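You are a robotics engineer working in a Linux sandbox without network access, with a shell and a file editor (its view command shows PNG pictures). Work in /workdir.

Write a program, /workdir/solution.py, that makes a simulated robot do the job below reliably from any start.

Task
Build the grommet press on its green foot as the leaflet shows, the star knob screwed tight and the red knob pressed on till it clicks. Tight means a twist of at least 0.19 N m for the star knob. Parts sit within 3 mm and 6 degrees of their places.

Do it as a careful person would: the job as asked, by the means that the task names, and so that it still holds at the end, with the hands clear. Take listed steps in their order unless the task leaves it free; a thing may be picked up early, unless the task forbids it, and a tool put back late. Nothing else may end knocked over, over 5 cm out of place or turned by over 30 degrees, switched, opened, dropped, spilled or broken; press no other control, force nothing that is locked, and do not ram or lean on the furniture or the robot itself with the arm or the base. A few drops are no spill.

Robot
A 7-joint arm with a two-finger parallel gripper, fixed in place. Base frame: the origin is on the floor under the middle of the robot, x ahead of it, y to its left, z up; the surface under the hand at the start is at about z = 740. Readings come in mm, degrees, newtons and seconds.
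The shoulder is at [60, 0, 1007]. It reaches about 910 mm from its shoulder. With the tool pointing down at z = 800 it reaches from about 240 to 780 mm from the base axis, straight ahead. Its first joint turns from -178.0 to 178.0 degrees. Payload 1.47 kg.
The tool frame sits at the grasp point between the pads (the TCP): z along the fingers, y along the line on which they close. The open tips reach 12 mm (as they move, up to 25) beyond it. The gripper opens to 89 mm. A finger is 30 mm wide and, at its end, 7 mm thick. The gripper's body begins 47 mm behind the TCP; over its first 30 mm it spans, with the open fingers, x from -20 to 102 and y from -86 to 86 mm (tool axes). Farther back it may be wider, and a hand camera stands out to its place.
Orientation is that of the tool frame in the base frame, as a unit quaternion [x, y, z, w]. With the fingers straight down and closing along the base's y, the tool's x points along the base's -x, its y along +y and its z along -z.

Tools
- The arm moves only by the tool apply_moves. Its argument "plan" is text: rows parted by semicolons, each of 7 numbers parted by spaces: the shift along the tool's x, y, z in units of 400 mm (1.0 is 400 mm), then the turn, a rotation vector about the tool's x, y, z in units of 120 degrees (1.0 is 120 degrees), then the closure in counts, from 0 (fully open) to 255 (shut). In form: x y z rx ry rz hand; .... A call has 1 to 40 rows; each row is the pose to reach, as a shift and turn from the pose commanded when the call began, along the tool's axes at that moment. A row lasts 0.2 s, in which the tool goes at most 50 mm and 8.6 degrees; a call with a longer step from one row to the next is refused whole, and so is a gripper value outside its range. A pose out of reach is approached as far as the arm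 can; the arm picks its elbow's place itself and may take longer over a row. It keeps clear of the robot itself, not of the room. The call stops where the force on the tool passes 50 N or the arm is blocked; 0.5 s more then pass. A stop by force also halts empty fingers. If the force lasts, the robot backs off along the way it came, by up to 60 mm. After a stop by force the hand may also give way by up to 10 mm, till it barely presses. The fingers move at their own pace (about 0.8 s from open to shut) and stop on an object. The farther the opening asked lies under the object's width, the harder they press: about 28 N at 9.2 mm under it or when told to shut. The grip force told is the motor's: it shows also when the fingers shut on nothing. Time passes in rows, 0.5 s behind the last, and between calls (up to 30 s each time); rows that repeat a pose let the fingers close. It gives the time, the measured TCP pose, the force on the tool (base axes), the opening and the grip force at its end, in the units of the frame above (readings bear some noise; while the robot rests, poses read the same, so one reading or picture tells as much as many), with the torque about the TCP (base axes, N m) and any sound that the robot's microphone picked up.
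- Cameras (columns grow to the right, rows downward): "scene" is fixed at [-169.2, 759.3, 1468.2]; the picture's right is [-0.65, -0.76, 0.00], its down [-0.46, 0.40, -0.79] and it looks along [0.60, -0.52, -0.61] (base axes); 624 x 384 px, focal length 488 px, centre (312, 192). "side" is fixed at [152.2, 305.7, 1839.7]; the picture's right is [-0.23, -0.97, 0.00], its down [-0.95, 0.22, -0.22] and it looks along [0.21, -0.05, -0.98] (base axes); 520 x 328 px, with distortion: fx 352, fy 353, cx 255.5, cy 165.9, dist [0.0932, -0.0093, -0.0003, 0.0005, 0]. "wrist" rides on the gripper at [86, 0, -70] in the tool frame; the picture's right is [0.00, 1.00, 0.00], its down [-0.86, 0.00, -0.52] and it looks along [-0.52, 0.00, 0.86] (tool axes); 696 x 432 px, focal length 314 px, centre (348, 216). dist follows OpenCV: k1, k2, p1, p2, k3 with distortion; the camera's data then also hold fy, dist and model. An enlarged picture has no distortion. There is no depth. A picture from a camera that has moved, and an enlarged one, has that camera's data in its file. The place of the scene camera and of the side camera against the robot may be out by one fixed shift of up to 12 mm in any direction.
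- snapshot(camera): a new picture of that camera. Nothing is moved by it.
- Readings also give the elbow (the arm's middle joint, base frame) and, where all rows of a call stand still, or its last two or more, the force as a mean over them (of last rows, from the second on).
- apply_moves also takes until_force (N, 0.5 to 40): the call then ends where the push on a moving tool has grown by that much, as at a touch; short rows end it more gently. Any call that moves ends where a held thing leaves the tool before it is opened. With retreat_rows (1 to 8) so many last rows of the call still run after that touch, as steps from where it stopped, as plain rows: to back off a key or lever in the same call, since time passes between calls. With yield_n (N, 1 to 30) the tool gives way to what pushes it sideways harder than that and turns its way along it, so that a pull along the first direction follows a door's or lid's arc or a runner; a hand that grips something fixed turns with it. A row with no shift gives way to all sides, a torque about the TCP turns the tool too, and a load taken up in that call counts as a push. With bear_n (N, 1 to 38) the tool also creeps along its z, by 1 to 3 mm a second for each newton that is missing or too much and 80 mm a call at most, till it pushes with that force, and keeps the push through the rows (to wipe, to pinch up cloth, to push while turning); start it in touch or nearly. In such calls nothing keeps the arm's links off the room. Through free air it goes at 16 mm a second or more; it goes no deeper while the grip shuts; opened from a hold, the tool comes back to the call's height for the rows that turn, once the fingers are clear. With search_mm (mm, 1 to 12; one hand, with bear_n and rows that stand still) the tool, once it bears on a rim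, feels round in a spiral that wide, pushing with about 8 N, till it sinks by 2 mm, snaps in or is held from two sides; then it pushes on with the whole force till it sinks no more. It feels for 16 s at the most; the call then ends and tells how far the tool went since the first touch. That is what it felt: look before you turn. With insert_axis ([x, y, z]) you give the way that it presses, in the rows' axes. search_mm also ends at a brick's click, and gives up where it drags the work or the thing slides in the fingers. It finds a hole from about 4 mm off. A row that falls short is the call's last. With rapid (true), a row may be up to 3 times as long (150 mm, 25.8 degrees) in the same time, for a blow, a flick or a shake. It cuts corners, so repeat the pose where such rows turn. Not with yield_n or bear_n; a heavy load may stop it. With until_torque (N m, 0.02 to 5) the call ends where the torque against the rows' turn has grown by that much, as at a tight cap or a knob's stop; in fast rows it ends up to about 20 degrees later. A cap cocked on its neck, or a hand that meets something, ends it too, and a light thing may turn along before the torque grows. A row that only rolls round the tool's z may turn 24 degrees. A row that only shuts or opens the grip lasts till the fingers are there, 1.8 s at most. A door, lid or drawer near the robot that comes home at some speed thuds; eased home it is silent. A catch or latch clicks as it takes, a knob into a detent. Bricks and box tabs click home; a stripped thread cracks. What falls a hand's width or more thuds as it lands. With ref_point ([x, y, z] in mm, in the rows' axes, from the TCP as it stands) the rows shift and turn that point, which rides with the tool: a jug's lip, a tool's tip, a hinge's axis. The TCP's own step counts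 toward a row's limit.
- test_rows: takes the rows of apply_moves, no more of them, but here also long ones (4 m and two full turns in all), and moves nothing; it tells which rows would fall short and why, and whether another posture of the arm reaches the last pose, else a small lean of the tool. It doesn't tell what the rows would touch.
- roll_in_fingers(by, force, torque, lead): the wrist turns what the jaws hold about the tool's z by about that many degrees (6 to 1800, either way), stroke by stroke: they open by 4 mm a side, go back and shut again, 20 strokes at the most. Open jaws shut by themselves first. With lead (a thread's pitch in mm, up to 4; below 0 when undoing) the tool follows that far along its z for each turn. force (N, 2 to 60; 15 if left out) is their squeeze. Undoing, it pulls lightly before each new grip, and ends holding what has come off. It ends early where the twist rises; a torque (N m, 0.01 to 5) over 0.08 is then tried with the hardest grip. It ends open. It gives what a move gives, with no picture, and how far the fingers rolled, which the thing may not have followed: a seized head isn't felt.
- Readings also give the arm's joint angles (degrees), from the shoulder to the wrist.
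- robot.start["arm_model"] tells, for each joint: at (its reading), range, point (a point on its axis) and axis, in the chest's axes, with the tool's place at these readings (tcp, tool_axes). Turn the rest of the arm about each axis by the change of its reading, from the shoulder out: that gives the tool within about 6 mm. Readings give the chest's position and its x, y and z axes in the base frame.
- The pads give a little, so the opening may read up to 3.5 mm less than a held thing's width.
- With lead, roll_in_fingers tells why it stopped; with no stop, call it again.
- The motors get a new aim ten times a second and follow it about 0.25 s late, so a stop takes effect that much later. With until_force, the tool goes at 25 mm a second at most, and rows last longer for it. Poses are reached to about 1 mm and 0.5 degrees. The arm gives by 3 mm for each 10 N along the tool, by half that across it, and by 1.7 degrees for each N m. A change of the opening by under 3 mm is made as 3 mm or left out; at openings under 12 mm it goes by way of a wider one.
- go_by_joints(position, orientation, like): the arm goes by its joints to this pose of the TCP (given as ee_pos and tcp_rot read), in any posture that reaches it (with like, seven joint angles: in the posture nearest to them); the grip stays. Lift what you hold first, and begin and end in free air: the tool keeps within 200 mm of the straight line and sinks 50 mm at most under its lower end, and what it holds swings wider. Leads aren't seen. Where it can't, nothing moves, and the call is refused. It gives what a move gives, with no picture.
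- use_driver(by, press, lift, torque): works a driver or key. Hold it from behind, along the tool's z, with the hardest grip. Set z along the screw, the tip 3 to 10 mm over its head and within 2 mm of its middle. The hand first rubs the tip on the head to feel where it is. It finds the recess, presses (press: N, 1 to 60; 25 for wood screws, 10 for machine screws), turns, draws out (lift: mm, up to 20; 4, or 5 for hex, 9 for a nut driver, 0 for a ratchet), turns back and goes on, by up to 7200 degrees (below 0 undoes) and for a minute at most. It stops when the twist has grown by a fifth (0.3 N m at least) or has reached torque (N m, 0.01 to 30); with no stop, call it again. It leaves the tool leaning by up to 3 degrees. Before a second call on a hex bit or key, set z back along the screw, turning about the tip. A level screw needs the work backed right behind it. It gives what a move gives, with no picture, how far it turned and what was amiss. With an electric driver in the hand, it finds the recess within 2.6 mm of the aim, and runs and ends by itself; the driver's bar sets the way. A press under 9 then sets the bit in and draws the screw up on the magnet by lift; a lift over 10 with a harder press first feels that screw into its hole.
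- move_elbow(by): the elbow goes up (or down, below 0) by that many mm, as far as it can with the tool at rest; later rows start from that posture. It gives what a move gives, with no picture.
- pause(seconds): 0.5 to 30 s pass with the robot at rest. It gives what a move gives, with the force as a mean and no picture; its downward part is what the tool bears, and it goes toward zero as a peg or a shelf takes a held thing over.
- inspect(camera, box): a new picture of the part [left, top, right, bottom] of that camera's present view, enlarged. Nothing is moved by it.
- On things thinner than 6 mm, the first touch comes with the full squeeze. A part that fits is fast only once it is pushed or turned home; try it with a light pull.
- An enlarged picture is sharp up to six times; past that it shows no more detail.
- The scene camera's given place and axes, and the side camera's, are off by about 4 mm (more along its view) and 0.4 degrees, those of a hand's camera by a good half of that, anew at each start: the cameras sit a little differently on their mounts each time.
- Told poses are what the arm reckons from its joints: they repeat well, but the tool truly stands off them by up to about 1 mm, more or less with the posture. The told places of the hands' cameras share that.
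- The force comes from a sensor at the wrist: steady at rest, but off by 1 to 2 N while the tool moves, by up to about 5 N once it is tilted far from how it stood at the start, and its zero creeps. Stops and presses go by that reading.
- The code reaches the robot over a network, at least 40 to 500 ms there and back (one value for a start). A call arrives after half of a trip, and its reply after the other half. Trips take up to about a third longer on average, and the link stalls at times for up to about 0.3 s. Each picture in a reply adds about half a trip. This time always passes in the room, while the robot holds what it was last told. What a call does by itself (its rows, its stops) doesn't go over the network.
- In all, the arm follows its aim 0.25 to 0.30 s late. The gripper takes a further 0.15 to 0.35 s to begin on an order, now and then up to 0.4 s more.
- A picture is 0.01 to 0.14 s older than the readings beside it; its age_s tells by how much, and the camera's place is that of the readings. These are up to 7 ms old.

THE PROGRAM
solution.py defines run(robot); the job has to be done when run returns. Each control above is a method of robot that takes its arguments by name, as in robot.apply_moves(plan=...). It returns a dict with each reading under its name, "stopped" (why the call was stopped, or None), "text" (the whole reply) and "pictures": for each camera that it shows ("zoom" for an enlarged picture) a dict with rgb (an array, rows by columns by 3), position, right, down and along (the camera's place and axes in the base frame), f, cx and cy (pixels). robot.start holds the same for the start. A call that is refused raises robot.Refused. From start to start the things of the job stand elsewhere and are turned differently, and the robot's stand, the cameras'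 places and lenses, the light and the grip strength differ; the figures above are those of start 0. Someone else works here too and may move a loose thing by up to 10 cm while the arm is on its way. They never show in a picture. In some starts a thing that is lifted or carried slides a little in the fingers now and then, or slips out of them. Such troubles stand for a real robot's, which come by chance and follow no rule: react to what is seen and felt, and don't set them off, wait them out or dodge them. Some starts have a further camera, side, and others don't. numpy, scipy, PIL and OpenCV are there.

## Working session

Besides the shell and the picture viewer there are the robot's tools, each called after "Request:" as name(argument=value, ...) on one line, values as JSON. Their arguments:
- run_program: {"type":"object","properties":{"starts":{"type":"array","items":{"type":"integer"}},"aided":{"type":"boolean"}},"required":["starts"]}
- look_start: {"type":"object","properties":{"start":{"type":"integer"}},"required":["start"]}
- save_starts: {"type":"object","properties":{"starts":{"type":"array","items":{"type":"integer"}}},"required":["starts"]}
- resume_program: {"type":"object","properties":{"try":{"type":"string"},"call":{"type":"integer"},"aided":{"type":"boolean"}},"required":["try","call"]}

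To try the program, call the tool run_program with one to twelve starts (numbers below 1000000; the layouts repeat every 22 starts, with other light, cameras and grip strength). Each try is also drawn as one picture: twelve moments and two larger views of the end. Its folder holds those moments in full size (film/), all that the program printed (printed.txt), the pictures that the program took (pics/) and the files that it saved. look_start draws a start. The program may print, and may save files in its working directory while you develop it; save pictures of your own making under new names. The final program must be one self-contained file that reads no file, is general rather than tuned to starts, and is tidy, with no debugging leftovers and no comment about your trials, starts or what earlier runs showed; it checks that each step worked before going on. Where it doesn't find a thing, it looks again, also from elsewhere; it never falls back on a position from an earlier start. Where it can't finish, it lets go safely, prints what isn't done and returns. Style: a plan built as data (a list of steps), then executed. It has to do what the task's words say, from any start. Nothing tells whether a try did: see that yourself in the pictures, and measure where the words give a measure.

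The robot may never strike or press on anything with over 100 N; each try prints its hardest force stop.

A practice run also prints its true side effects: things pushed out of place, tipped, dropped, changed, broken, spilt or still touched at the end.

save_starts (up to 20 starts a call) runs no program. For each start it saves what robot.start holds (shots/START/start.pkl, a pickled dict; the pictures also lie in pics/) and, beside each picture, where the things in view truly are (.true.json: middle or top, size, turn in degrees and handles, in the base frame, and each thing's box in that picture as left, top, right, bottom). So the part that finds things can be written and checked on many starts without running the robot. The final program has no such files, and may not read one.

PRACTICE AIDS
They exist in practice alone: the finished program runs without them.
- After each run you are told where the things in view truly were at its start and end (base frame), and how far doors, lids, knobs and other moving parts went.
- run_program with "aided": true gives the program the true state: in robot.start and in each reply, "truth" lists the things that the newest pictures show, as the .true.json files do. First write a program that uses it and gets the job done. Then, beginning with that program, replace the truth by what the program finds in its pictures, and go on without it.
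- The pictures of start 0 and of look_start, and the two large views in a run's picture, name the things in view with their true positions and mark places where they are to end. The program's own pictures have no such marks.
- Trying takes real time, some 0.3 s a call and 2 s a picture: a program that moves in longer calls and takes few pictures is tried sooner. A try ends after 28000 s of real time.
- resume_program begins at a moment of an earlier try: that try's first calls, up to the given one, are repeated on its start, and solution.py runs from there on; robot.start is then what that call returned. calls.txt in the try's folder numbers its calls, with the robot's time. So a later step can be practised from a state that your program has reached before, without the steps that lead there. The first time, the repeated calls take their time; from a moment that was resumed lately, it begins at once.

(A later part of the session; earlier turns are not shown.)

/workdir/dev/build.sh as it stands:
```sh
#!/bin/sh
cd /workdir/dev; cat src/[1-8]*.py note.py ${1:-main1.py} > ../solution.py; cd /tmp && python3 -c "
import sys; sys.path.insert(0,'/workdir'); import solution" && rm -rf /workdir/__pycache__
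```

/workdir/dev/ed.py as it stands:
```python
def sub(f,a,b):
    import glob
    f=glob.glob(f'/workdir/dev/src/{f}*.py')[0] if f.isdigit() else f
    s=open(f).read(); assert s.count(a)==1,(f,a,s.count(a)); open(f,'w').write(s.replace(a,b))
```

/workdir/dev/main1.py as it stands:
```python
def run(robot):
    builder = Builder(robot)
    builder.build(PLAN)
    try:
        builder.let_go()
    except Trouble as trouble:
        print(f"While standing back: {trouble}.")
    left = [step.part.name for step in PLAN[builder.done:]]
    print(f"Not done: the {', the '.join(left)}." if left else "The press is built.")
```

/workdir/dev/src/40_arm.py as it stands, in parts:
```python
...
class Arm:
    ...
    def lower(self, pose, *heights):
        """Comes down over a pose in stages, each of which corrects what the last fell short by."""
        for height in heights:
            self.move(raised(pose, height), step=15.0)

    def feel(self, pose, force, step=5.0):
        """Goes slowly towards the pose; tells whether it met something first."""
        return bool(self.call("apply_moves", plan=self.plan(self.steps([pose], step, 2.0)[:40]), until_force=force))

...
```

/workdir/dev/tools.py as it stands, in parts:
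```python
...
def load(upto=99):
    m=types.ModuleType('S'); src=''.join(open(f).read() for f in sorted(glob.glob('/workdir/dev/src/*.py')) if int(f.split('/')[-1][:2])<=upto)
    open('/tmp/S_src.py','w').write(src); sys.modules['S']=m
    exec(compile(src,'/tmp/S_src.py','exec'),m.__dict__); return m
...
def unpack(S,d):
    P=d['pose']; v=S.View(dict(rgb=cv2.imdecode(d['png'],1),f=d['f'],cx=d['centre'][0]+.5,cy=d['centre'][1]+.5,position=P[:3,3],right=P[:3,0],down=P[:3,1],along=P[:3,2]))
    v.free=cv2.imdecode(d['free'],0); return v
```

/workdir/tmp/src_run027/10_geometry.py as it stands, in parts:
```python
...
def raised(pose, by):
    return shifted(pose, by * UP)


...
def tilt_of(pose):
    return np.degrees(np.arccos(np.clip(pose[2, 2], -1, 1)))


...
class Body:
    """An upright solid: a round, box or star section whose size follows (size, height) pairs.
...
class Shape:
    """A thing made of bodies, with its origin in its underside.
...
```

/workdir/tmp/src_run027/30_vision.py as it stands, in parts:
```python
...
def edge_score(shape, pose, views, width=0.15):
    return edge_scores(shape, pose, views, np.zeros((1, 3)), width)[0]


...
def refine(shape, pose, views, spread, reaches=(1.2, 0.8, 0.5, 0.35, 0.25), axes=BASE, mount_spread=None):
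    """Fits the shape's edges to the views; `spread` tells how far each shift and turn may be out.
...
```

```bash
cd /workdir; cp -r dev/src tmp/src_run030; f=$(find . -name "*.true.json" | head -1); echo $f; head -c 900 $f; echo; for r in 34 35 39 40 43 45; do echo == $r; grep -h "^target\|^seated\|^inserted" runs/030_start$r/log.txt | sed 's/ t=.*//; s/  */ /g' | tail -n +7 | cut -c1-120; done
```

```text
./shots/3/pics/000_wrist.true.json
{"time_s": 0.0, "things": [{"name": "brass die", "centre": [499.0, 253.0, 776.0], "size": [22.0, 22.0, 29.0], "yaw": -126.0, "tilt": 0, "foot_top_z": [762.0, 791.0], "box": [386, 187, 404, 205]}, {"name": "square riser", "centre": [457.0, -200.0, 772.0], "size": [32.0, 32.0, 64.0], "yaw": -94.0, "tilt": 0, "foot_top_z": [740.0, 804.0], "box": [0, 142, 79, 186]}, {"name": "press head", "centre": [540.0, -118.0, 759.0], "size": [116.0, 36.0, 39.0], "yaw": -96.0, "tilt": 0, "foot_top_z": [740.0, 779.0], "box": [82, 192, 182, 233]}, {"name": "return spring", "centre": [603.0, 195.0, 755.0], "size": [21.0, 20.0, 30.0], "yaw": 18.0, "tilt": 0, "foot_top_z": [740.0, 770.0], "box": [344, 237, 357, 258]}, {"name": "steel ram", "centre": [534.0, 301.0, 796.0], "size": [24.0, 24.0, 102.0], "yaw": -126.0, "tilt": 0, "foot_top_z": [745.0, 847.0], "box": [422, 212, 447, 250]}, {"name": "star knob", "c
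== 34
target foot [0. 0. 0.] 0.00 0.00 k13
inserted [-0.48 -0.21 -0.23] [-0.17 0.4 -0.21]
seated head [ 0.52 -0.53 -1.02] [-0.01 0.09 -0.05] 0.64 k14
target foot [ 0.08 -0.06 0.01] 0.01 0.64 k18
inserted [-0.06 -0.36 8.79] [ 0.12 -0.05 -0.11]
seated star knob [-0.27 -0.55 0.66] [-0.02 0.01 -0.02] 0.63 k19
target head [ 0.83 -0.11 -0.21] -0.21 0.58 k28
inserted [-0.91 0.86 -1.66] [-0.03 -0.3 0.04]
seated spring [-0.73 0.8 -2.14] [ 0.02 -0. -47.98] 0.76 k29
target head [ 0.44 0.1 -0.08] -0.14 0.60 k33
inserted [-0.67 0.13 -0.73] [-0.08 0.13 0.41]
seated ram [-0.91 0.28 -1.3 ] [-0.06 0.06 -0. ] 0.68 k34
target ram [ 0.46 0.09 -0.1 ] 0.00 0.57 k38
inserted [ 0.41 -0.13 2.71] [-0.35 -0.03 -0.02]
seated red knob [ 0.6 0.26 -1.12] [-0.04 0.02 0. ] 0.70 k39
== 35
seated riser [0.67 0.04 0.44] [0.02 0.1 0.1 ] 0.73 k9
target foot [-0. 0. 0.] 0.00 0.00 k13
inserted [-0.22 -0.26 -0.75] [-0.1 -0.21 -0.19]
seated head [ 0.57 -0.21 -0.93] [0.1 0.08 0.14] 0.65 k14
target foot [ 0.24 0.04 -0. ] 0.14 0.63 k18
inserted [ 0.04 -0.36 9.08] [ 0.2 -0.05 0.22]
seated star knob [ 0.49 -0.27 0.65] [-0.02 -0.05 0.14] 0.75 k19
target head [ 0.94 0.23 -0.14] -0.61 0.58 k23
inserted [ 0.3 -0.11 -1.26] [-0.18 0.03 0.28]
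seated spring [ 0.93 -0.32 -1.41] [0.01 0.04 0.01] 0.77 k24
target head [ 0.34 0.16 -0.08] -0.14 0.51 k28
inserted [ 0.47 0.76 -1.3 ] [ 0.11 -0.38 0.24]
seated ram [ 0.16 0.65 -2.05] [ 0.01 -0.1 -0. ] 0.68 k29
target ram [-0.03 -0.12 0. ] 0.00 0.28 k33
inserted [0.34 0.33 1.79] [ 0.1 -0.11 0.15]
seated red knob [ 0.51 0.43 -1.15] [-0.03 0.03 -0. ] 0.65 k34
== 39
target foot [-0. 0. 0.] 0.00 0.00 k13
inserted [-0.89 0.56 26.98] [ 0.08 0.28 -0.18]
inserted [-0.13 0.19 27.03] [ 0. 0.36 -0.43]
inserted [-1.14 0.54 13.42] [0. 0.2 0.06]
inserted [-1.49 0.55 -2.35] [ 0. -0.61 -0.51]
seated head [ 0.47 0.01 -0.9 ] [0.01 0.11 0.1 ] 0.69 k14
target foot [0.06 0.11 0.1 ] 0.13 0.64 k18
inserted [0.09 0.09 9.87] [-0.08 -0.05 0.17]
seated star knob [-0.32 0.53 -0.25] [0.07 0.03 0.13] 0.71 k19
target head [ 0.6 0.18 -0.03] -0.57 0.62 k23
inserted [-0.44 0.58 -0.37] [ 0.28 -0.14 -0.37]
seated spring [-0. 0.04 -2.18] [-0.01 0. -0. ] 0.76 k24
target head [ 0.67 0.16 -0.03] -0.56 0.65 k28
inserted [-0.42 0.61 -0.66] [0.07 0.1 0.31]
seated ram [-0.8 0.54 -1.39] [-0.08 0.08 0. ] 0.68 k29
target ram [ 0.58 0.32 -0.12] 0.00 0.54 k33
inserted [-0.19 0.45 2.35] [ 0.22 -0.17 -0.03]
seated red knob [0.35 0.88 0.35] [-0.06 0. -0. ] 0.87 k34
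== 40
inserted [ 0.35 -0.11 2.58] [-0.49 0.06 0.53]
inserted [ 0.38 -0.36 2.39] [-0.37 -0.28 1.67]
seated riser [-0. -0.11 -0.13] [ 0.04 -0.05 1.43] 0.78 k9
target foot [ 0.22 -0.2 -0.02] 0.04 0.86 k13
inserted [ 0.05 -0.76 0.06] [ 0.04 0.31 -0.11]
seated head [ 0.62 -0.83 -1.21] [0.03 0.27 0.05] 0.65 k14
target foot [ 0.12 -0.19 0.19] -0.02 0.67 k27
inserted [-0.08 0.47 13.84] [-0.05 0.01 0.13]
inserted [0.67 0.43 8.94] [-0.13 -0.32 0.13]
seated star knob [-0.34 -0.5 -0.37] [-0.06 0.02 0.12] 0.65 k28
target head [ 1.01 -0.05 -0.04] -0.61 0.62 k32
inserted [ 0.07 -0.47 -0.86] [ 0.12 -0.16 0.42]
seated spring [ 0.65 0.27 -1.23] [ 0.01 0.01 144. ] 0.75 k33
target head [ 0.92 -0.21 0.07] -0.44 0.63 k37
inserted [-0.02 -0.81 2.68] [-0.37 -0.15 0.01]
inserted [-0.05 -0.12 2.47] [-0.26 -0.14 -0.1 ]
seated ram [ 0.68 0. -2.12] [-0.01 -0.08 0. ] 0.63 k38
target ram [ 0.33 0.15 -0.08] 0.00 0.37 k42
inserted [-0.06 -0.37 2.58] [-0.04 -0.09 -0.33]
seated red knob [ 0.7 0.39 -0.67] [-0.02 0. 0. ] 0.75 k43
== 43
target foot [-0. 0. 0.] 0.00 0.00 k13
inserted [ 0.35 -0.35 -0.61] [-0.22 0.18 -0.06]
seated head [ 0.73 -0.19 -1. ] [ 0.05 0.29 -0.05] 0.65 k14
target foot [ 0.21 -0.09 0.05] 0.00 0.63 k18
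inserted [ 0.25 -0.19 9.29] [-0.03 0.08 0.24]
seated star knob [ 0.04 -0. 0.22] [ 0.01 -0. 0.08] 0.65 k19
target head [ 0.76 0.54 -0.01] -0.60 0.59 k23
inserted [ 0.28 0.05 -1.5 ] [-0.03 0.24 -0.3 ]
seated spring [ 0.83 0.45 -1.71] [-0.02 0.04 -0.02] 0.76 k24
target head [-0.57 -0.05 -0.09] 0.22 0.59 k46
inserted [ 0.63 0.45 -0.58] [ 0.38 -0.11 -0.37]
seated ram [ 0.26 0.6 -1.13] [-0.04 -0.04 0. ] 0.76 k47
target ram [ 0.08 0.55 -0.06] 0.00 0.54 k51
inserted [ 0.29 -0.06 2.23] [ 0.25 0.33 -0.28]
seated red knob [ 0.55 0.88 -1.25] [-0.02 0. -0. ] 0.72 k52
== 45
target foot [-0.23 -0.05 0.01] 0.04 0.79 k13
inserted [ 0.69 -0.04 -0.42] [ 0.05 0.08 -0.19]
seated head [ 0.65 -0.07 -1.31] [0.02 0.34 0.13] 0.60 k14
target foot [-0.02 0.11 0.05] 0.21 0.61 k36
inserted [-0.18 0.42 9.33] [0. 0.14 0.05]
seated star knob [ 0.21 -0.89 -1.17] [-0.05 0. 0.39] 0.50 k37
target head [ 0.64 0.08 -0.25] -0.58 0.55 k46
inserted [-0.31 0.43 0.13] [-0.01 -0.15 0.13]
seated spring [-0.54 0.22 -1.9 ] [ 0.01 0.01 -72. ] 0.74 k47
target head [ 0.94 0.22 -0.13] -0.44 0.57 k51
inserted [ 0.58 0.08 -1.14] [-0.03 -0.02 0.01]
seated ram [-0.35 0.61 -1.37] [ 0.06 -0.03 0. ] 0.64 k52
target ram [-0.08 -0.04 0.02] 0.00 0.38 k56
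inserted [0.3 0.5 1.34] [-0.13 -0.1 -0.15]
seated red knob [ 0.44 0.89 -0.41] [-0.04 0.05 -0. ] 0.79 k57
```

```bash
cd /workdir; python3 - <<'E'
import glob,re,collections,numpy as np
D=collections.defaultdict(list)
for f in sorted(glob.glob('runs/030*/log.txt')+glob.glob('runs/027*/log.txt')+glob.glob('runs/023*/log.txt')):
    r=f.split('/')[1]
    for l in open(f):
        m=re.match(r'measure (\D+?) \[.*score (\S+)',l)
        if m: D['measure '+m[1]].append((float(m[2]),r))
        m=re.match(r'seated (\D+?) \[(.*?)\] \[.*\] (\S+) k',l)
        if m:
            D['seated '+m[1]].append((float(m[3]),r)); v=np.array(m[2].split(),float)
            D['-seatxy '+m[1]].append((-round(float(np.hypot(*v[:2])),2),r)); D['seatz '+m[1]].append((float(v[2]),r))
        m=re.match(r'in hand (\D+?) \[.*\] \[(.*?)\] k',l)
        if m: D['hand '+m[1]].append((max(map(float,m[2].split())),r))
        m=re.match(r'foot \[(.*)\]',l)
        if m: D['foot'].append((max(map(float,m[1].split())),r))
        m=re.match(r'calibrate.*\[(.*)\]',l)
        if m: D['calib'].append((round(np.mean(list(map(float,m[1].split()))),2),r))
        m=re.match(r'click (\d+).* snap',l)
        if m: D['-click'].append((-int(m[1]),r))
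for k in sorted(D):
    v=sorted(D[k]); print(k,len(v),[(a,b[1:3]+':'+b[9:]) for a,b in v[:4]],'med',v[len(v)//2][0])
E
grep -h "^sighting\|TROUBLE" runs/030*/log.txt | sed 's/ t=.*//; s/  */ /g' | cut -c1-110
```

```text
-click 22 [(-40, '23:50'), (-40, '30:35'), (-34, '23:26'), (-34, '30:37')] med -28
-seatxy die 22 [(-1.06, '30:37'), (-0.95, '23:29'), (-0.95, '27:19'), (-0.92, '27:41')] med -0.64
-seatxy head 22 [(-1.04, '30:40'), (-0.91, '30:44'), (-0.9, '30:38'), (-0.89, '30:36')] med -0.61
-seatxy ram 22 [(-1.0, '23:50'), (-0.99, '30:38'), (-0.98, '30:42'), (-0.97, '27:41')] med -0.69
-seatxy red knob 22 [(-1.16, '27:19'), (-1.15, '23:30'), (-1.13, '23:27'), (-1.11, '23:32')] med -1.02
-seatxy riser 22 [(-0.93, '30:46'), (-0.77, '23:26'), (-0.71, '23:23'), (-0.67, '30:35')] med -0.54
-seatxy spring 22 [(-1.08, '30:34'), (-1.07, '30:37'), (-1.05, '23:27'), (-1.04, '23:23')] med -0.77
-seatxy star knob 22 [(-0.93, '30:38'), (-0.91, '30:45'), (-0.66, '23:23'), (-0.62, '23:47')] med -0.57
calib 22 [(np.float64(0.66), '23:29'), (np.float64(0.68), '23:47'), (np.float64(0.68), '30:38'), (np.float64(0.69), '30:44')] med 0.74
foot 22 [(0.67, '23:29'), (0.69, '23:47'), (0.71, '30:38'), (0.71, '30:44')] med 0.77
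hand die 22 [(0.75, '23:50'), (0.76, '30:35'), (0.76, '30:43'), (0.77, '23:47')] med 0.8
hand head 23 [(0.5, '27:19'), (0.56, '23:29'), (0.61, '23:47'), (0.62, '30:38')] med 0.68
hand ram 24 [(0.46, '30:43'), (0.5, '23:23'), (0.56, '23:47'), (0.57, '30:34')] med 0.73
hand red knob 22 [(0.53, '23:29'), (0.57, '23:47'), (0.64, '27:19'), (0.66, '30:44')] med 0.73
hand riser 22 [(0.76, '23:29'), (0.81, '23:47'), (0.81, '30:44'), (0.82, '30:38')] med 0.87
hand spring 25 [(0.57, '23:29'), (0.62, '30:44'), (0.63, '23:26'), (0.63, '23:47')] med 0.69
hand star knob 28 [(0.51, '30:45'), (0.55, '30:45'), (0.58, '30:45'), (0.66, '30:38')] med 0.73
measure die 44 [(0.66, '23:47'), (0.66, '23:47'), (0.69, '23:29'), (0.7, '23:29')] med 0.81
measure head 48 [(0.04, '23:27'), (0.12, '23:32'), (0.63, '23:47'), (0.65, '23:29')] med 0.73
measure ram 50 [(0.49, '30:43'), (0.58, '30:43'), (0.59, '30:43'), (0.6, '30:43')] med 0.71
measure red knob 44 [(0.65, '23:29'), (0.69, '23:47'), (0.71, '30:37'), (0.71, '30:46')] med 0.78
measure riser 46 [(0.77, '23:30'), (0.78, '23:30'), (0.79, '23:27'), (0.79, '23:47')] med 0.87
measure spring 57 [(0.07, '30:34'), (0.09, '23:47'), (0.14, '30:45'), (0.49, '23:30')] med 0.65
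measure star knob 62 [(0.07, '30:37'), (0.14, '23:30'), (0.38, '30:45'), (0.41, '30:45')] med 0.73
seated die 22 [(0.79, '23:47'), (0.81, '30:35'), (0.81, '30:38'), (0.81, '30:43')] med 0.84
seated head 22 [(0.51, '23:29'), (0.57, '30:38'), (0.58, '30:44'), (0.6, '30:37')] med 0.65
seated ram 22 [(0.56, '23:29'), (0.59, '23:47'), (0.59, '30:37'), (0.61, '30:38')] med 0.67
seated red knob 22 [(0.57, '23:29'), (0.61, '30:38'), (0.65, '30:35'), (0.67, '27:41')] med 0.75
seated riser 22 [(0.64, '30:46'), (0.73, '27:19'), (0.73, '30:35'), (0.74, '23:29')] med 0.78
seated spring 22 [(0.6, '30:42'), (0.68, '23:47'), (0.71, '23:30'), (0.72, '30:38')] med 0.75
seated star knob 22 [(0.5, '30:45'), (0.56, '23:29'), (0.6, '23:47'), (0.6, '30:36')] med 0.67
seatz die 22 [(-1.88, '23:50'), (-1.49, '27:41'), (-1.46, '30:34'), (-1.36, '30:46')] med -0.75
seatz head 22 [(-1.72, '23:30'), (-1.66, '23:29'), (-1.58, '30:36'), (-1.38, '30:42')] med -0.94
seatz ram 22 [(-2.12, '30:40'), (-2.05, '30:35'), (-2.04, '23:47'), (-2.02, '23:27')] med -1.3
seatz red knob 22 [(-2.1, '30:36'), (-1.36, '30:38'), (-1.3, '23:29'), (-1.28, '27:41')] med -0.62
seatz riser 22 [(-0.48, '23:27'), (-0.46, '30:38'), (-0.45, '30:37'), (-0.39, '23:32')] med 0.05
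seatz spring 22 [(-2.18, '30:39'), (-2.15, '23:30'), (-2.14, '30:34'), (-2.1, '30:42')] med -1.41
seatz star knob 22 [(-1.17, '30:45'), (-1.06, '23:32'), (-0.38, '23:23'), (-0.37, '30:40')] med 0.22
TROUBLE the spring isn't where it was seen
sighting spring [620.07 220.56 866.47] tilt 0.00 score 0.24 [k21 k22]
sighting spring [588.48 36. 754.92] tilt 0.00 score 0.66 [k23 k24]
TROUBLE the star knob isn't where it was seen
sighting star knob [569.6 139.13 863.45] tilt 0.01 score 0.13 [k16 k17]
sighting star knob [609.92 -6.99 751.61] tilt 0.00 score 0.76 [k18 k19]
TROUBLE the part slipped out of the fingers
sighting star knob [619.68 92.24 863.48] tilt 0.01 score 0.15 [k17 k18]
sighting star knob [675.87 -52.35 758.7 ] tilt 90.11 score 0.57 [k19 k20]
TROUBLE the part slipped out of the fingers
sighting spring [469.45 270.85 867.29] tilt 0.01 score 0.25 [k22 k23]
sighting spring [580.49 540.48 750.12] tilt 90.13 score 0.59 [k24 k25]
TROUBLE the part slipped out of the fingers
sighting ram [620.53 270.55 857.67] tilt 0.04 score 0.18 [k27 k28]
sighting ram [635.43 512.45 793.57] tilt 0.02 score 0.11 [k29 k30]
sighting ram [617.96 453.66 800.62] tilt 0.01 score 0.10 [k31 k32]
sighting ram [686.43 345.69 750.2 ] tilt 86.44 score 0.57 [k33 k34]
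sighting spring [619.76 270.48 867.62] tilt 0.05 score 0.71 [k35 k36]
TROUBLE the part slipped out of the fingers
sighting star knob [620.43 140.59 864.85] tilt 0.01 score 0.16 [k20 k21]
sighting star knob [750.9 -39.08 751.9 ] tilt 179.93 score 0.55 [k22 k23]
TROUBLE the spring isn't where it was seen
sighting spring [618.74 219.15 866.65] tilt 0.01 score 0.24 [k39 k40]
sighting spring [710.61 344.01 754.99] tilt 0.00 score 0.59 [k41 k42]
TROUBLE the part slipped out of the fingers
sighting riser [ 466.74 -269.34 821.81] tilt 0.03 score 0.31 [k7 k8]
sighting riser [ 340.07 -256.14 772.15] tilt 0.00 score 0.79 [k9 k10]
```

View /workdir/runs/030_start43/film.png

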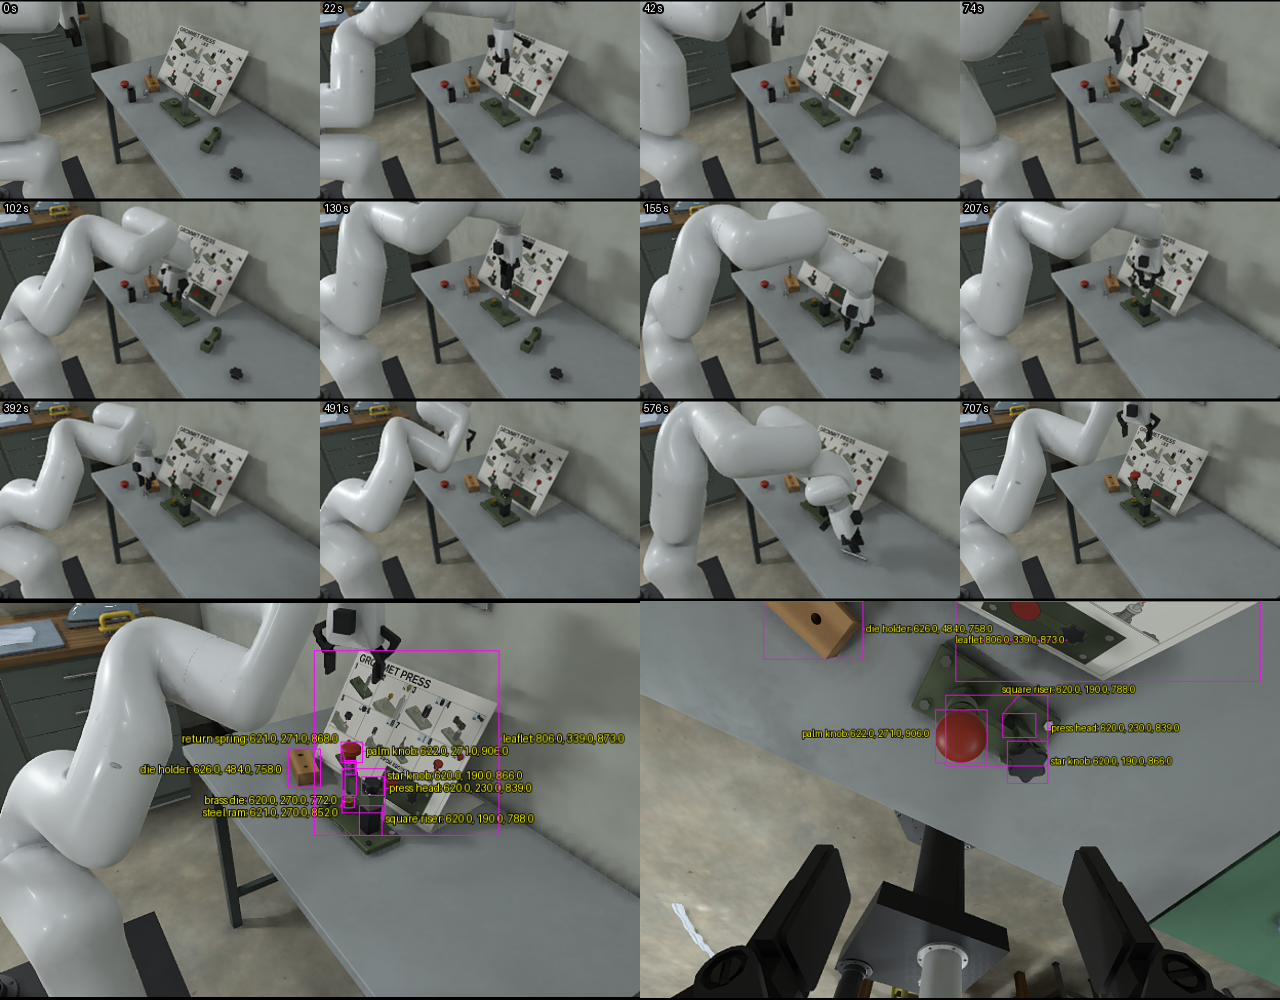

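```bash
cd /workdir/dev; grep -h "^click" ../runs/030_start35/log.txt ../runs/023_start50/log.txt ../runs/030_start37/log.txt ../runs/030_start44/log.txt| sed 's/ op .*\] / /; s/  */ /g' | cut -c1-200; grep "^measure star\|^in hand star\|^grasp star\|^put down" ../runs/030_start45/log.txt | sed 's/  */ /g' | cut -c1-260; cat show.py | head -30
```

```text
click 28 [3.25 0.95 1.8 ] t=493 at [523. 170.8 948.8] F [-1. -0.5 2.6] T [-0.04 0.03 0.01] None stopped in row 25: the force on the tool
click 34 [4.95 1.75 1.5 ] t=498 at [524.7 171.6 948.5] F [-0.6 -0.1 3.1] T [-0.03 0.09 -0.01] None stopped in row 23: the force on the tool
click 40 [6.85 2.95 0.8 ] t=505 at [526.6 172.8 947.8] F [-2.8 -1.4 5. ] T [-0.1 0.14 0. ] snap stopped in row 29: the force on the tool
click 28 [3.21 2.25 0.76] t=497 at [524. 273.4 947.7] F [-0.2 -0.1 3.2] T [-0.07 0.1 -0.01] None stopped in row 26: the force on the tool
click 34 [5.71 3.75 0.96] t=503 at [526.5 274.9 947.9] F [ 0.2 -0.2 4.1] T [-0.08 0.15 -0.01] None stopped in row 26: the force on the tool
click 40 [8.71 5.75 0.06] t=510 at [529.5 276.9 947. ] F [-0.6 -0.4 4.6] T [-0.07 0.14 -0.02] snap stopped in row 30: the force on the tool
click 28 [2.41 1.07 1.39] t=610 at [572.3 221.3 948.3] F [-1. -0.4 2.7] T [-0.01 0.12 0.03] None stopped in row 26: the force on the tool
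click 34 [ 3.61 1.87 -0.11] t=616 at [573.5 222.1 946.8] F [0.4 0.4 2.1] T [-0.04 0.06 0.03] snap stopped in row 26: the force on the tool
click 28 [3.23 2.69 0.07] t=513 at [522.8 273.5 947. ] F [-1.6 -1.5 2.8] T [0. 0.04 0.01] snap stopped in row 29: the force on the tool
grasp star knob 24.90 roll -133.32 7.04 lean 10.00 10.00 bend 54.67 53.59 tilt 0.00 0.00 hold [ 0. -2.65 29. ] width 42.60 60.60 slack 36.04
measure star knob [779.99 19.39 740.07] 15.28 moved [ 0.13 -1.55 0.07] score 0.68 k15
measure star knob [779.95 19.29 740.13] 15.28 moved [-0.04 -0.09 0.06] score 0.69 k16
in hand star knob [[0.04 0.75 0.44 0.12] [0.04 0.75 0.44 0.12] [0.67 0.25 0.1 0.01] [-0.25 0.74 0.62 0.2 ]] [0.72 0.72 0.51 0.71] k17
put down star knob [0.59 0.42 0.57] [582.07 -70.19 752. ] t=212 at [585.3 -68.9 769.8] F [-0.2 0.1 0.1] T [-0.03 -0.04 0.02] op 41.5 gf 28 j [ 2 34 -10 103 5 54 -10]
grasp star knob 26.48 roll -22.35 16.05 lean 0.00 0.00 bend 37.29 57.36 tilt 0.00 0.00 hold [ 0. 0. 30.54] width 37.50 55.50 slack 197.92
measure star knob [581.64 -69.43 739.83] 149.93 moved [-0.43 0.76 -0.17] score 0.73 k18
measure star knob [581.6 -69.43 739.83] 149.98 moved [-0.04 -0. 0. ] score 0.75 k19
grasp star knob 16.71 roll -80.54 7.65 lean 0.02 0.07 bend 61.01 36.68 tilt 179.93 180.00 hold [-0. 0.02 -2.69] width 42.60 60.60 slack 32.85
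measure star knob [750.52 -39.02 763.95] 6.14 moved [-0.37 0.08 0.05] score 0.41 k24
measure star knob [750.39 -39.59 764.06] 6.32 moved [-0.13 -0.57 0.11] score 0.38 k25
in hand star knob [[0.1 0.47 1.4 0.03] [0.11 0.06 1.26 0.02] [ 0.06 -0.03 1.2 -2.6 ] [1.14 0.49 0.36 1.11]] [0.50 0.48 0.51 0.51] k26
put down star knob [ 0.47 -0.08 1.46] [582.07 -70.19 752. ] t=332 at [581.8 -69.8 767. ] F [-0.1 0.4 -0.1] T [-0.05 0. 0. ] op 41.5 gf 29 j [ -2 28 -5 116 4 37 -10]
grasp star knob 14.26 roll 93.00 55.16 lean 60.00 30.00 bend 35.63 63.70 tilt 180.00 90.00 hold [ 0. 12.17 -3.42] width 42.60 60.60 slack 223.07
measure star knob [582.32 -69.94 764.03] 89.74 moved [0.25 0.25 0.03] score 0.52 k27
measure star knob [581.68 -70.5 764.13] 90.14 moved [-0.63 -0.57 0.1 ] score 0.47 k28
in hand star knob [[-0.06 -0.05 0.07 0.07] [-0.06 -0.05 0.07 0.07] [-0.65 -0.03 0.18 2.6 ] [-1.17 0.05 0.42 3.35]] [0.50 0.50 0.55 0.50] k29
put down star knob [-0.04 0.4 -0.4 ] [582.07 -70.19 759.06] t=368 at [589.7 -56.5 770.3] F [ 0.2 -0.1 0. ] T [-0.01 0.03 0. ] op 41.5 gf 28 j [ 24 42 -25 96 -11 62 -51]
grasp star knob 20.78 roll 92.48 5.94 lean 55.00 35.00 bend 35.50 84.53 tilt 90.00 0.00 hold [ 0. 9.98 31.25] width 42.60 60.60 slack 227.46
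measure star knob [587.86 -59.41 759.15] 150.71 moved [-0.2 0.39 0.09] score 0.50 k30
measure star knob [587.84 -59.97 759.19] 150.59 moved [-0.03 -0.55 0.04] score 0.52 k31
in hand star knob [[-0. -0.02 -0.49 -0.09] [-0. -0.02 -0.49 -0.09] [-0.68 -0.05 -0.38 -0.08] [-2.36 0.01 0.03 1.02]] [0.58 0.58 0.58 0.46] k32
put down star knob [ 0.86 0.41 -0.07] [582.07 -70.19 752. ] t=403 at [593.6 -69.8 770.9] F [-0.1 0.1 0.3] T [-0.03 0.03 0.02] op 41.3 gf 27 j [ 12 64 -34 58 22 99 -18]
grasp star knob 26.48 roll -22.35 16.05 lean 0.00 0.00 bend 37.29 57.36 tilt 0.00 0.00 hold [ 0. 0. 30.54] width 37.50 55.50 slack 197.92
measure star knob [581.77 -70.41 739.97] 155.38 moved [-0.3 -0.22 -0.03] score 0.72 k33
measure star knob [581.64 -70.47 739.82] 155.39 moved [-0.12 -0.06 -0.14] score 0.75 k34
in hand star knob [[-0.01 0.39 1.36 0.05] [0.07 0.39 1.26 0.03] [-0.67 0.17 1.99 0.18] [-0.04 0.41 1.39 0.05]] [0.69 0.69 0.66 0.68] k35
from tools import *
S=load(50)
names={s.name:s for s in vars(S).values() if isinstance(s,S.Shape)}
ims=[]; todo=[]
for a in sys.argv[1:]:
    if '_start' in a: run=a
    else: todo.append((run,int(a)))
for run,k in todo:
    d=pickle.load(open(f'/workdir/runs/{run}/kept{k:03d}.pkl','rb')); v=unpack(S,d['view'])
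    im=draw(v,[(names[n],p) for n,p in d['items']]); cv2.putText(im,f'{run[4:]} k{k}',(5,25),0,0.8,(0,255,255),2); ims.append(im)
n=len(ims); sheet(ims,1 if n<2 else 2 if n<=6 else 3 if n<=12 else 4,'/workdir/tmp/a.png',None if n<=6 else (464,288) if n<=12 else (348,216))
```

```bash
cd /workdir/dev; python3 show.py 030_start45 24 25 28 30; python3 - <<'E'
import pickle,cv2,numpy as np
ims=[cv2.imdecode(pickle.load(open(f'/workdir/runs/030_start45/kept{k:03d}.pkl','rb'))['view']['png'],1)[...,::-1] for k in (25,30)]
a=cv2.imread('/workdir/tmp/a.png'); b=np.hstack(ims); b=(255*(b/255.)**0.55).astype(np.uint8)
cv2.imwrite('/workdir/tmp/a.png',np.vstack([a,b[:,:a.shape[1]]]))
E
```

```text
(no output)
```

View /workdir/tmp/a.png

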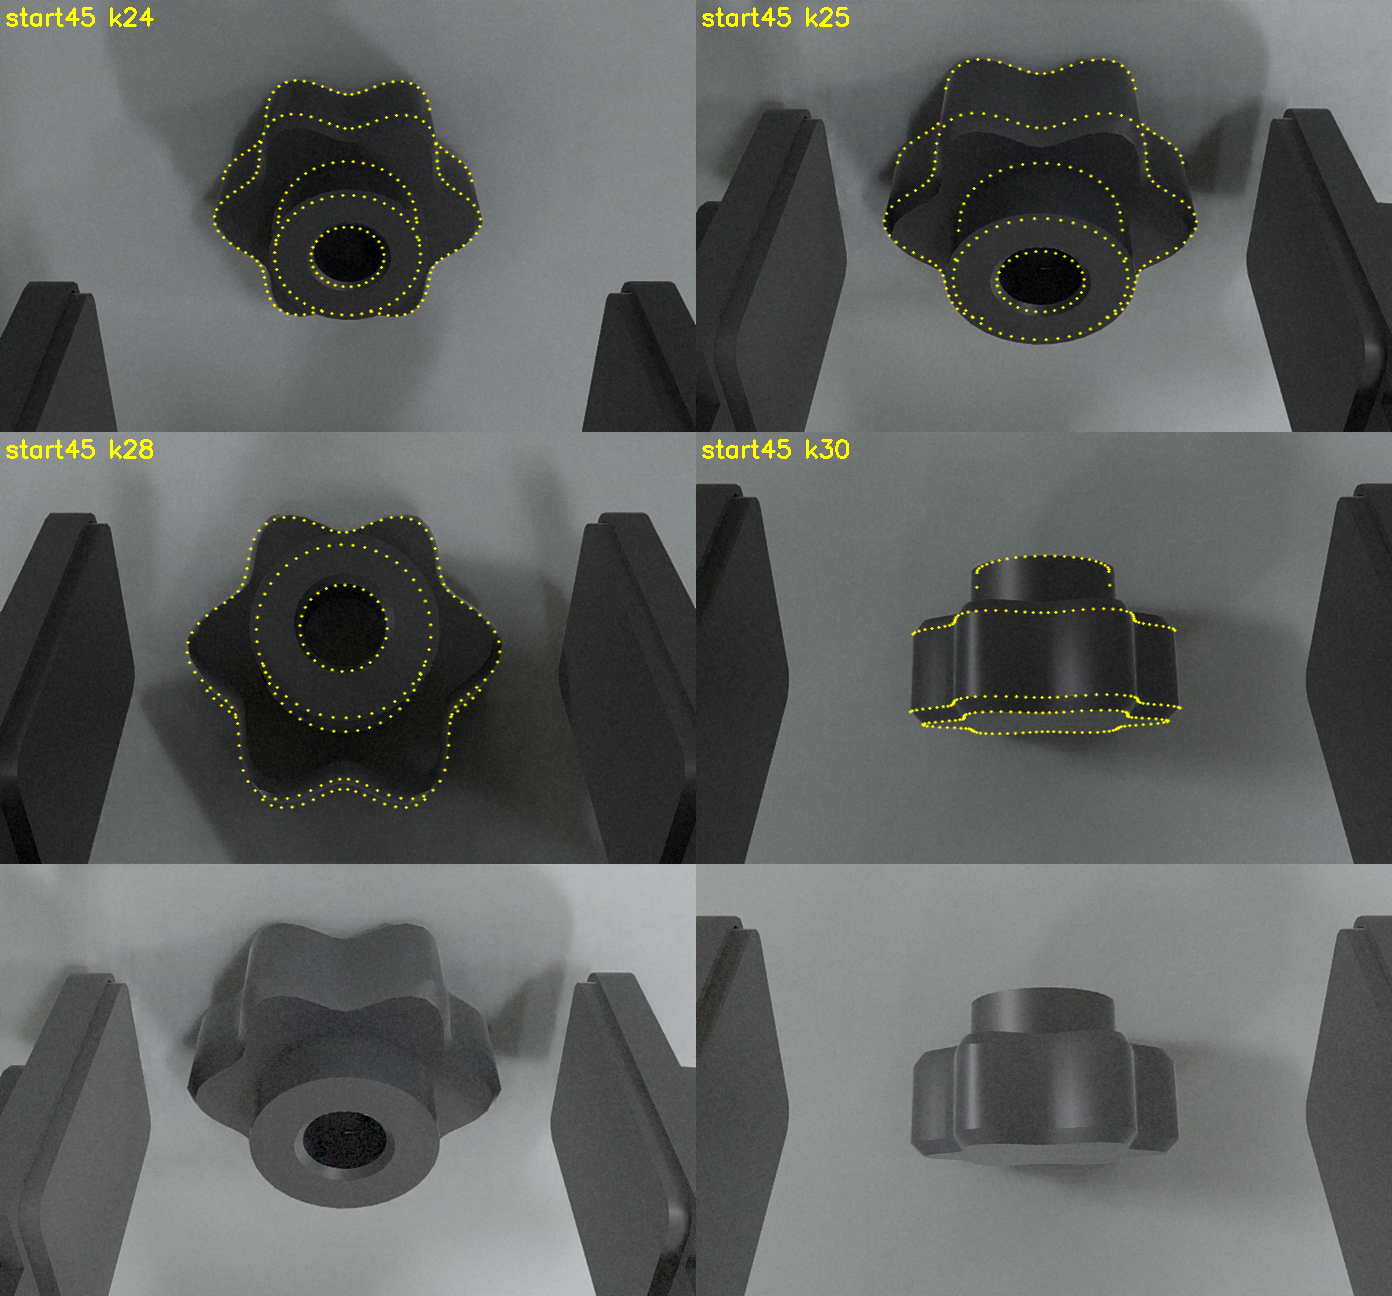

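```bash
cd /workdir/dev; cat > t_star.py <<'E'
from tools import *
import re,glob,itertools
S=load(50)
V=[]
for run in ('030_start45','030_start40'):
    for l in open(f'/workdir/runs/{run}/log.txt'):
        if re.match('(measure|in hand|seated) star',l):
            k=int(l.split()[-1][1:]); d=pickle.load(open(f'/workdir/runs/{run}/kept{k:03d}.pkl','rb'))
            V.append((run,k,unpack(S,d['view']),d['items'][0][1]))
def star(hub,z0,r0,z1,b0,b1,bz):
    return S.Shape("star knob","black",60,S.Body("round",[(hub,0),(hub,z0)],[(b0,0),(b1,bz)]),S.Body("star",[(r0,z0),(19,z1),(19,22.1),(17,24)]))
def scores(sh,VV):
    return np.array([S.edge_score(sh,S.refine(sh,p,[v],(.7,.7,.7,.5,.5,1)),[v]) for _,_,v,p in VV])
odd=[x for x in V if S.tilt_of(x[3])>20]; up=[x for x in V if S.tilt_of(x[3])<=20]
print('old',scores(S.STAR,odd).round(2),scores(S.STAR,up).round(2))
p=[12,8,17,10,6.4,5.2,1.2]
best=scores(star(*p),odd).mean(); print(p,best)
for step in (0.5,0.25):
  for rep in range(2):
    for i in range(len(p)):
        for d in (step,-step):
            q=list(p); q[i]+=d; s=scores(star(*q),odd).mean()
            if s>best: best,p=s,q
  print(p,best,flush=True)
print('new',scores(star(*p),odd).round(2),scores(star(*p),up).round(2))
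E
timeout 550 python3 t_star.py
```

```text
old [0.43 0.39 0.5  0.52 0.46 0.52 0.5  0.52 0.72 0.55] [0.68 0.69 0.73 0.73 0.75 0.58 0.72 0.75 0.69 0.56 0.77 0.78 0.76 0.76
 0.8  0.76 0.69]
[12, 8, 17, 10, 6.4, 5.2, 1.2] 0.5475937313982494
[12, 8, 17.5, 10, 6.4, 5.2, 1.2] 0.6314826834672781
[12, 8, 17.5, 10, 6.4, 5.2, 0.95] 0.6323318798740172
new [0.61 0.67 0.7  0.62 0.64 0.71 0.54 0.57 0.72 0.55] [0.7  0.71 0.77 0.73 0.75 0.49 0.72 0.75 0.73 0.56 0.77 0.78 0.76 0.76
 0.8  0.81 0.69]
```

```bash
cd /workdir/dev; python3 - <<'E'
from ed import sub
sub('20','''             Body("round", [(11, 0), (11, 10)], [(5.5, 0)]), Body("star", [(19, 10), (19, 22.1), (17, 24)]))''',
'''             Body("round", [(12, 0), (12, 8)], [(6.4, 0), (5.2, 1.2)]),
             Body("star", [(17.5, 8), (19, 10), (19, 22.1), (17, 24)]))''')
sub('20','for tilt in (0, 50, 90, 180)','for tilt in (0, 56, 90, 180)')
sub('60','''        arm.lower(pressing, 12, 6)
        for force in (28, 34, 40, 40):
            if "snap" not in arm.heard:
                arm.feel(raised(arm.pose, -38), force, step=1.0)
''','''        for force, step in ((28, 1.0), (34, 1.0), (40, 1.0), (40, 1.6)):
            if "snap" not in arm.heard:
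                arm.lower(pressing, 12, 6)
                arm.feel(raised(arm.pose, -38), force, step)
''')
E
grep -H "^measure\|^sighting" ../runs/0{19,2[0-9],30}*/log.txt | awk '{for(i=1;i<=NF;i++) if($i=="score") s=$(i+1); if (s>=0.3 && s<0.5) print}' | sed 's/..\/runs\///; s/log.txt://; s/  */ /g' | cut -c1-140
```

```text
020_start10/sighting riser [619.82 90.72 823.18] tilt 0.06 score 0.37 [k7 k8]
020_start10/measure riser [ 553.14 -164.98 755.54] -120.75 moved [ 0.12 0.67 -0.02] score 0.41 k15
020_start10/sighting ram [722.92 303.07 750.14] tilt 86.18 score 0.49 [k70 k71]
020_start10/measure red knob [704.73 76.69 773.47] -180.00 moved [-0.12 -0.3 -0.09] score 0.48 k92
020_start10/measure red knob [ 570.42 -158.16 761.83] -105.68 moved [ 4.54 -3.09 0.02] score 0.40 k100
020_start7/measure star knob [ 481.47 -151.74 763.8 ] 4.06 moved [ 0.01 -0.03 -0.07] score 0.46 k26
020_start7/sighting spring [599.34 244.95 750.34] tilt 89.89 score 0.48 [k41 k42]
020_start7/measure spring [ 526.99 -144.71 740. ] 48.02 moved [-0.76 0.67 0.06] score 0.47 k50
021_start5/sighting spring [438.09 159.88 750.27] tilt 90.07 score 0.30 [k33 k34]
021_start5/sighting spring [440.36 5.13 747.21] tilt 23.26 score 0.36 [k57 k58]
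023_start30/measure spring [462.55 205.83 740.17] -120.16 moved [0.68 0.57 0.04] score 0.49 k26
029_start17/sighting riser [670.34 90.99 821.52] tilt 0.05 score 0.36 [k8 k9]
030_start43/measure ram [667.36 393.96 746.94] -68.31 moved [ 0.3 1.2 -0.09] score 0.49 k37
030_start45/measure star knob [750.52 -39.02 763.95] 6.14 moved [-0.37 0.08 0.05] score 0.41 k24
030_start45/measure star knob [750.39 -39.59 764.06] 6.32 moved [-0.13 -0.57 0.11] score 0.38 k25
030_start45/measure star knob [581.68 -70.5 764.13] 90.14 moved [-0.63 -0.57 0.1 ] score 0.47 k28
030_start46/sighting riser [ 466.74 -269.34 821.81] tilt 0.03 score 0.31 [k7 k8]
```

```bash
cd /workdir/dev; python3 - <<'E'
from ed import sub
sub('60','''((28, 1.0), (34, 1.0), (40, 1.0), (40, 1.6)):''','''((28, 1.0), (34, 1.0), (40, 1.2), (40, 1.6)):''')
sub('60','''arm.feel(raised(arm.pose, -38), force, step)''','''arm.feel(raised(arm.pose, -38 * step), force, step)''')
sub('60','''            except Trouble as trouble:
                print(f"Trouble: {trouble}.")''','''            except (Trouble, ValueError, cv2.error) as trouble:
                print(f"Trouble: {trouble}.")''')
E
./build.sh main1.py
```

```text
(no output)
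```

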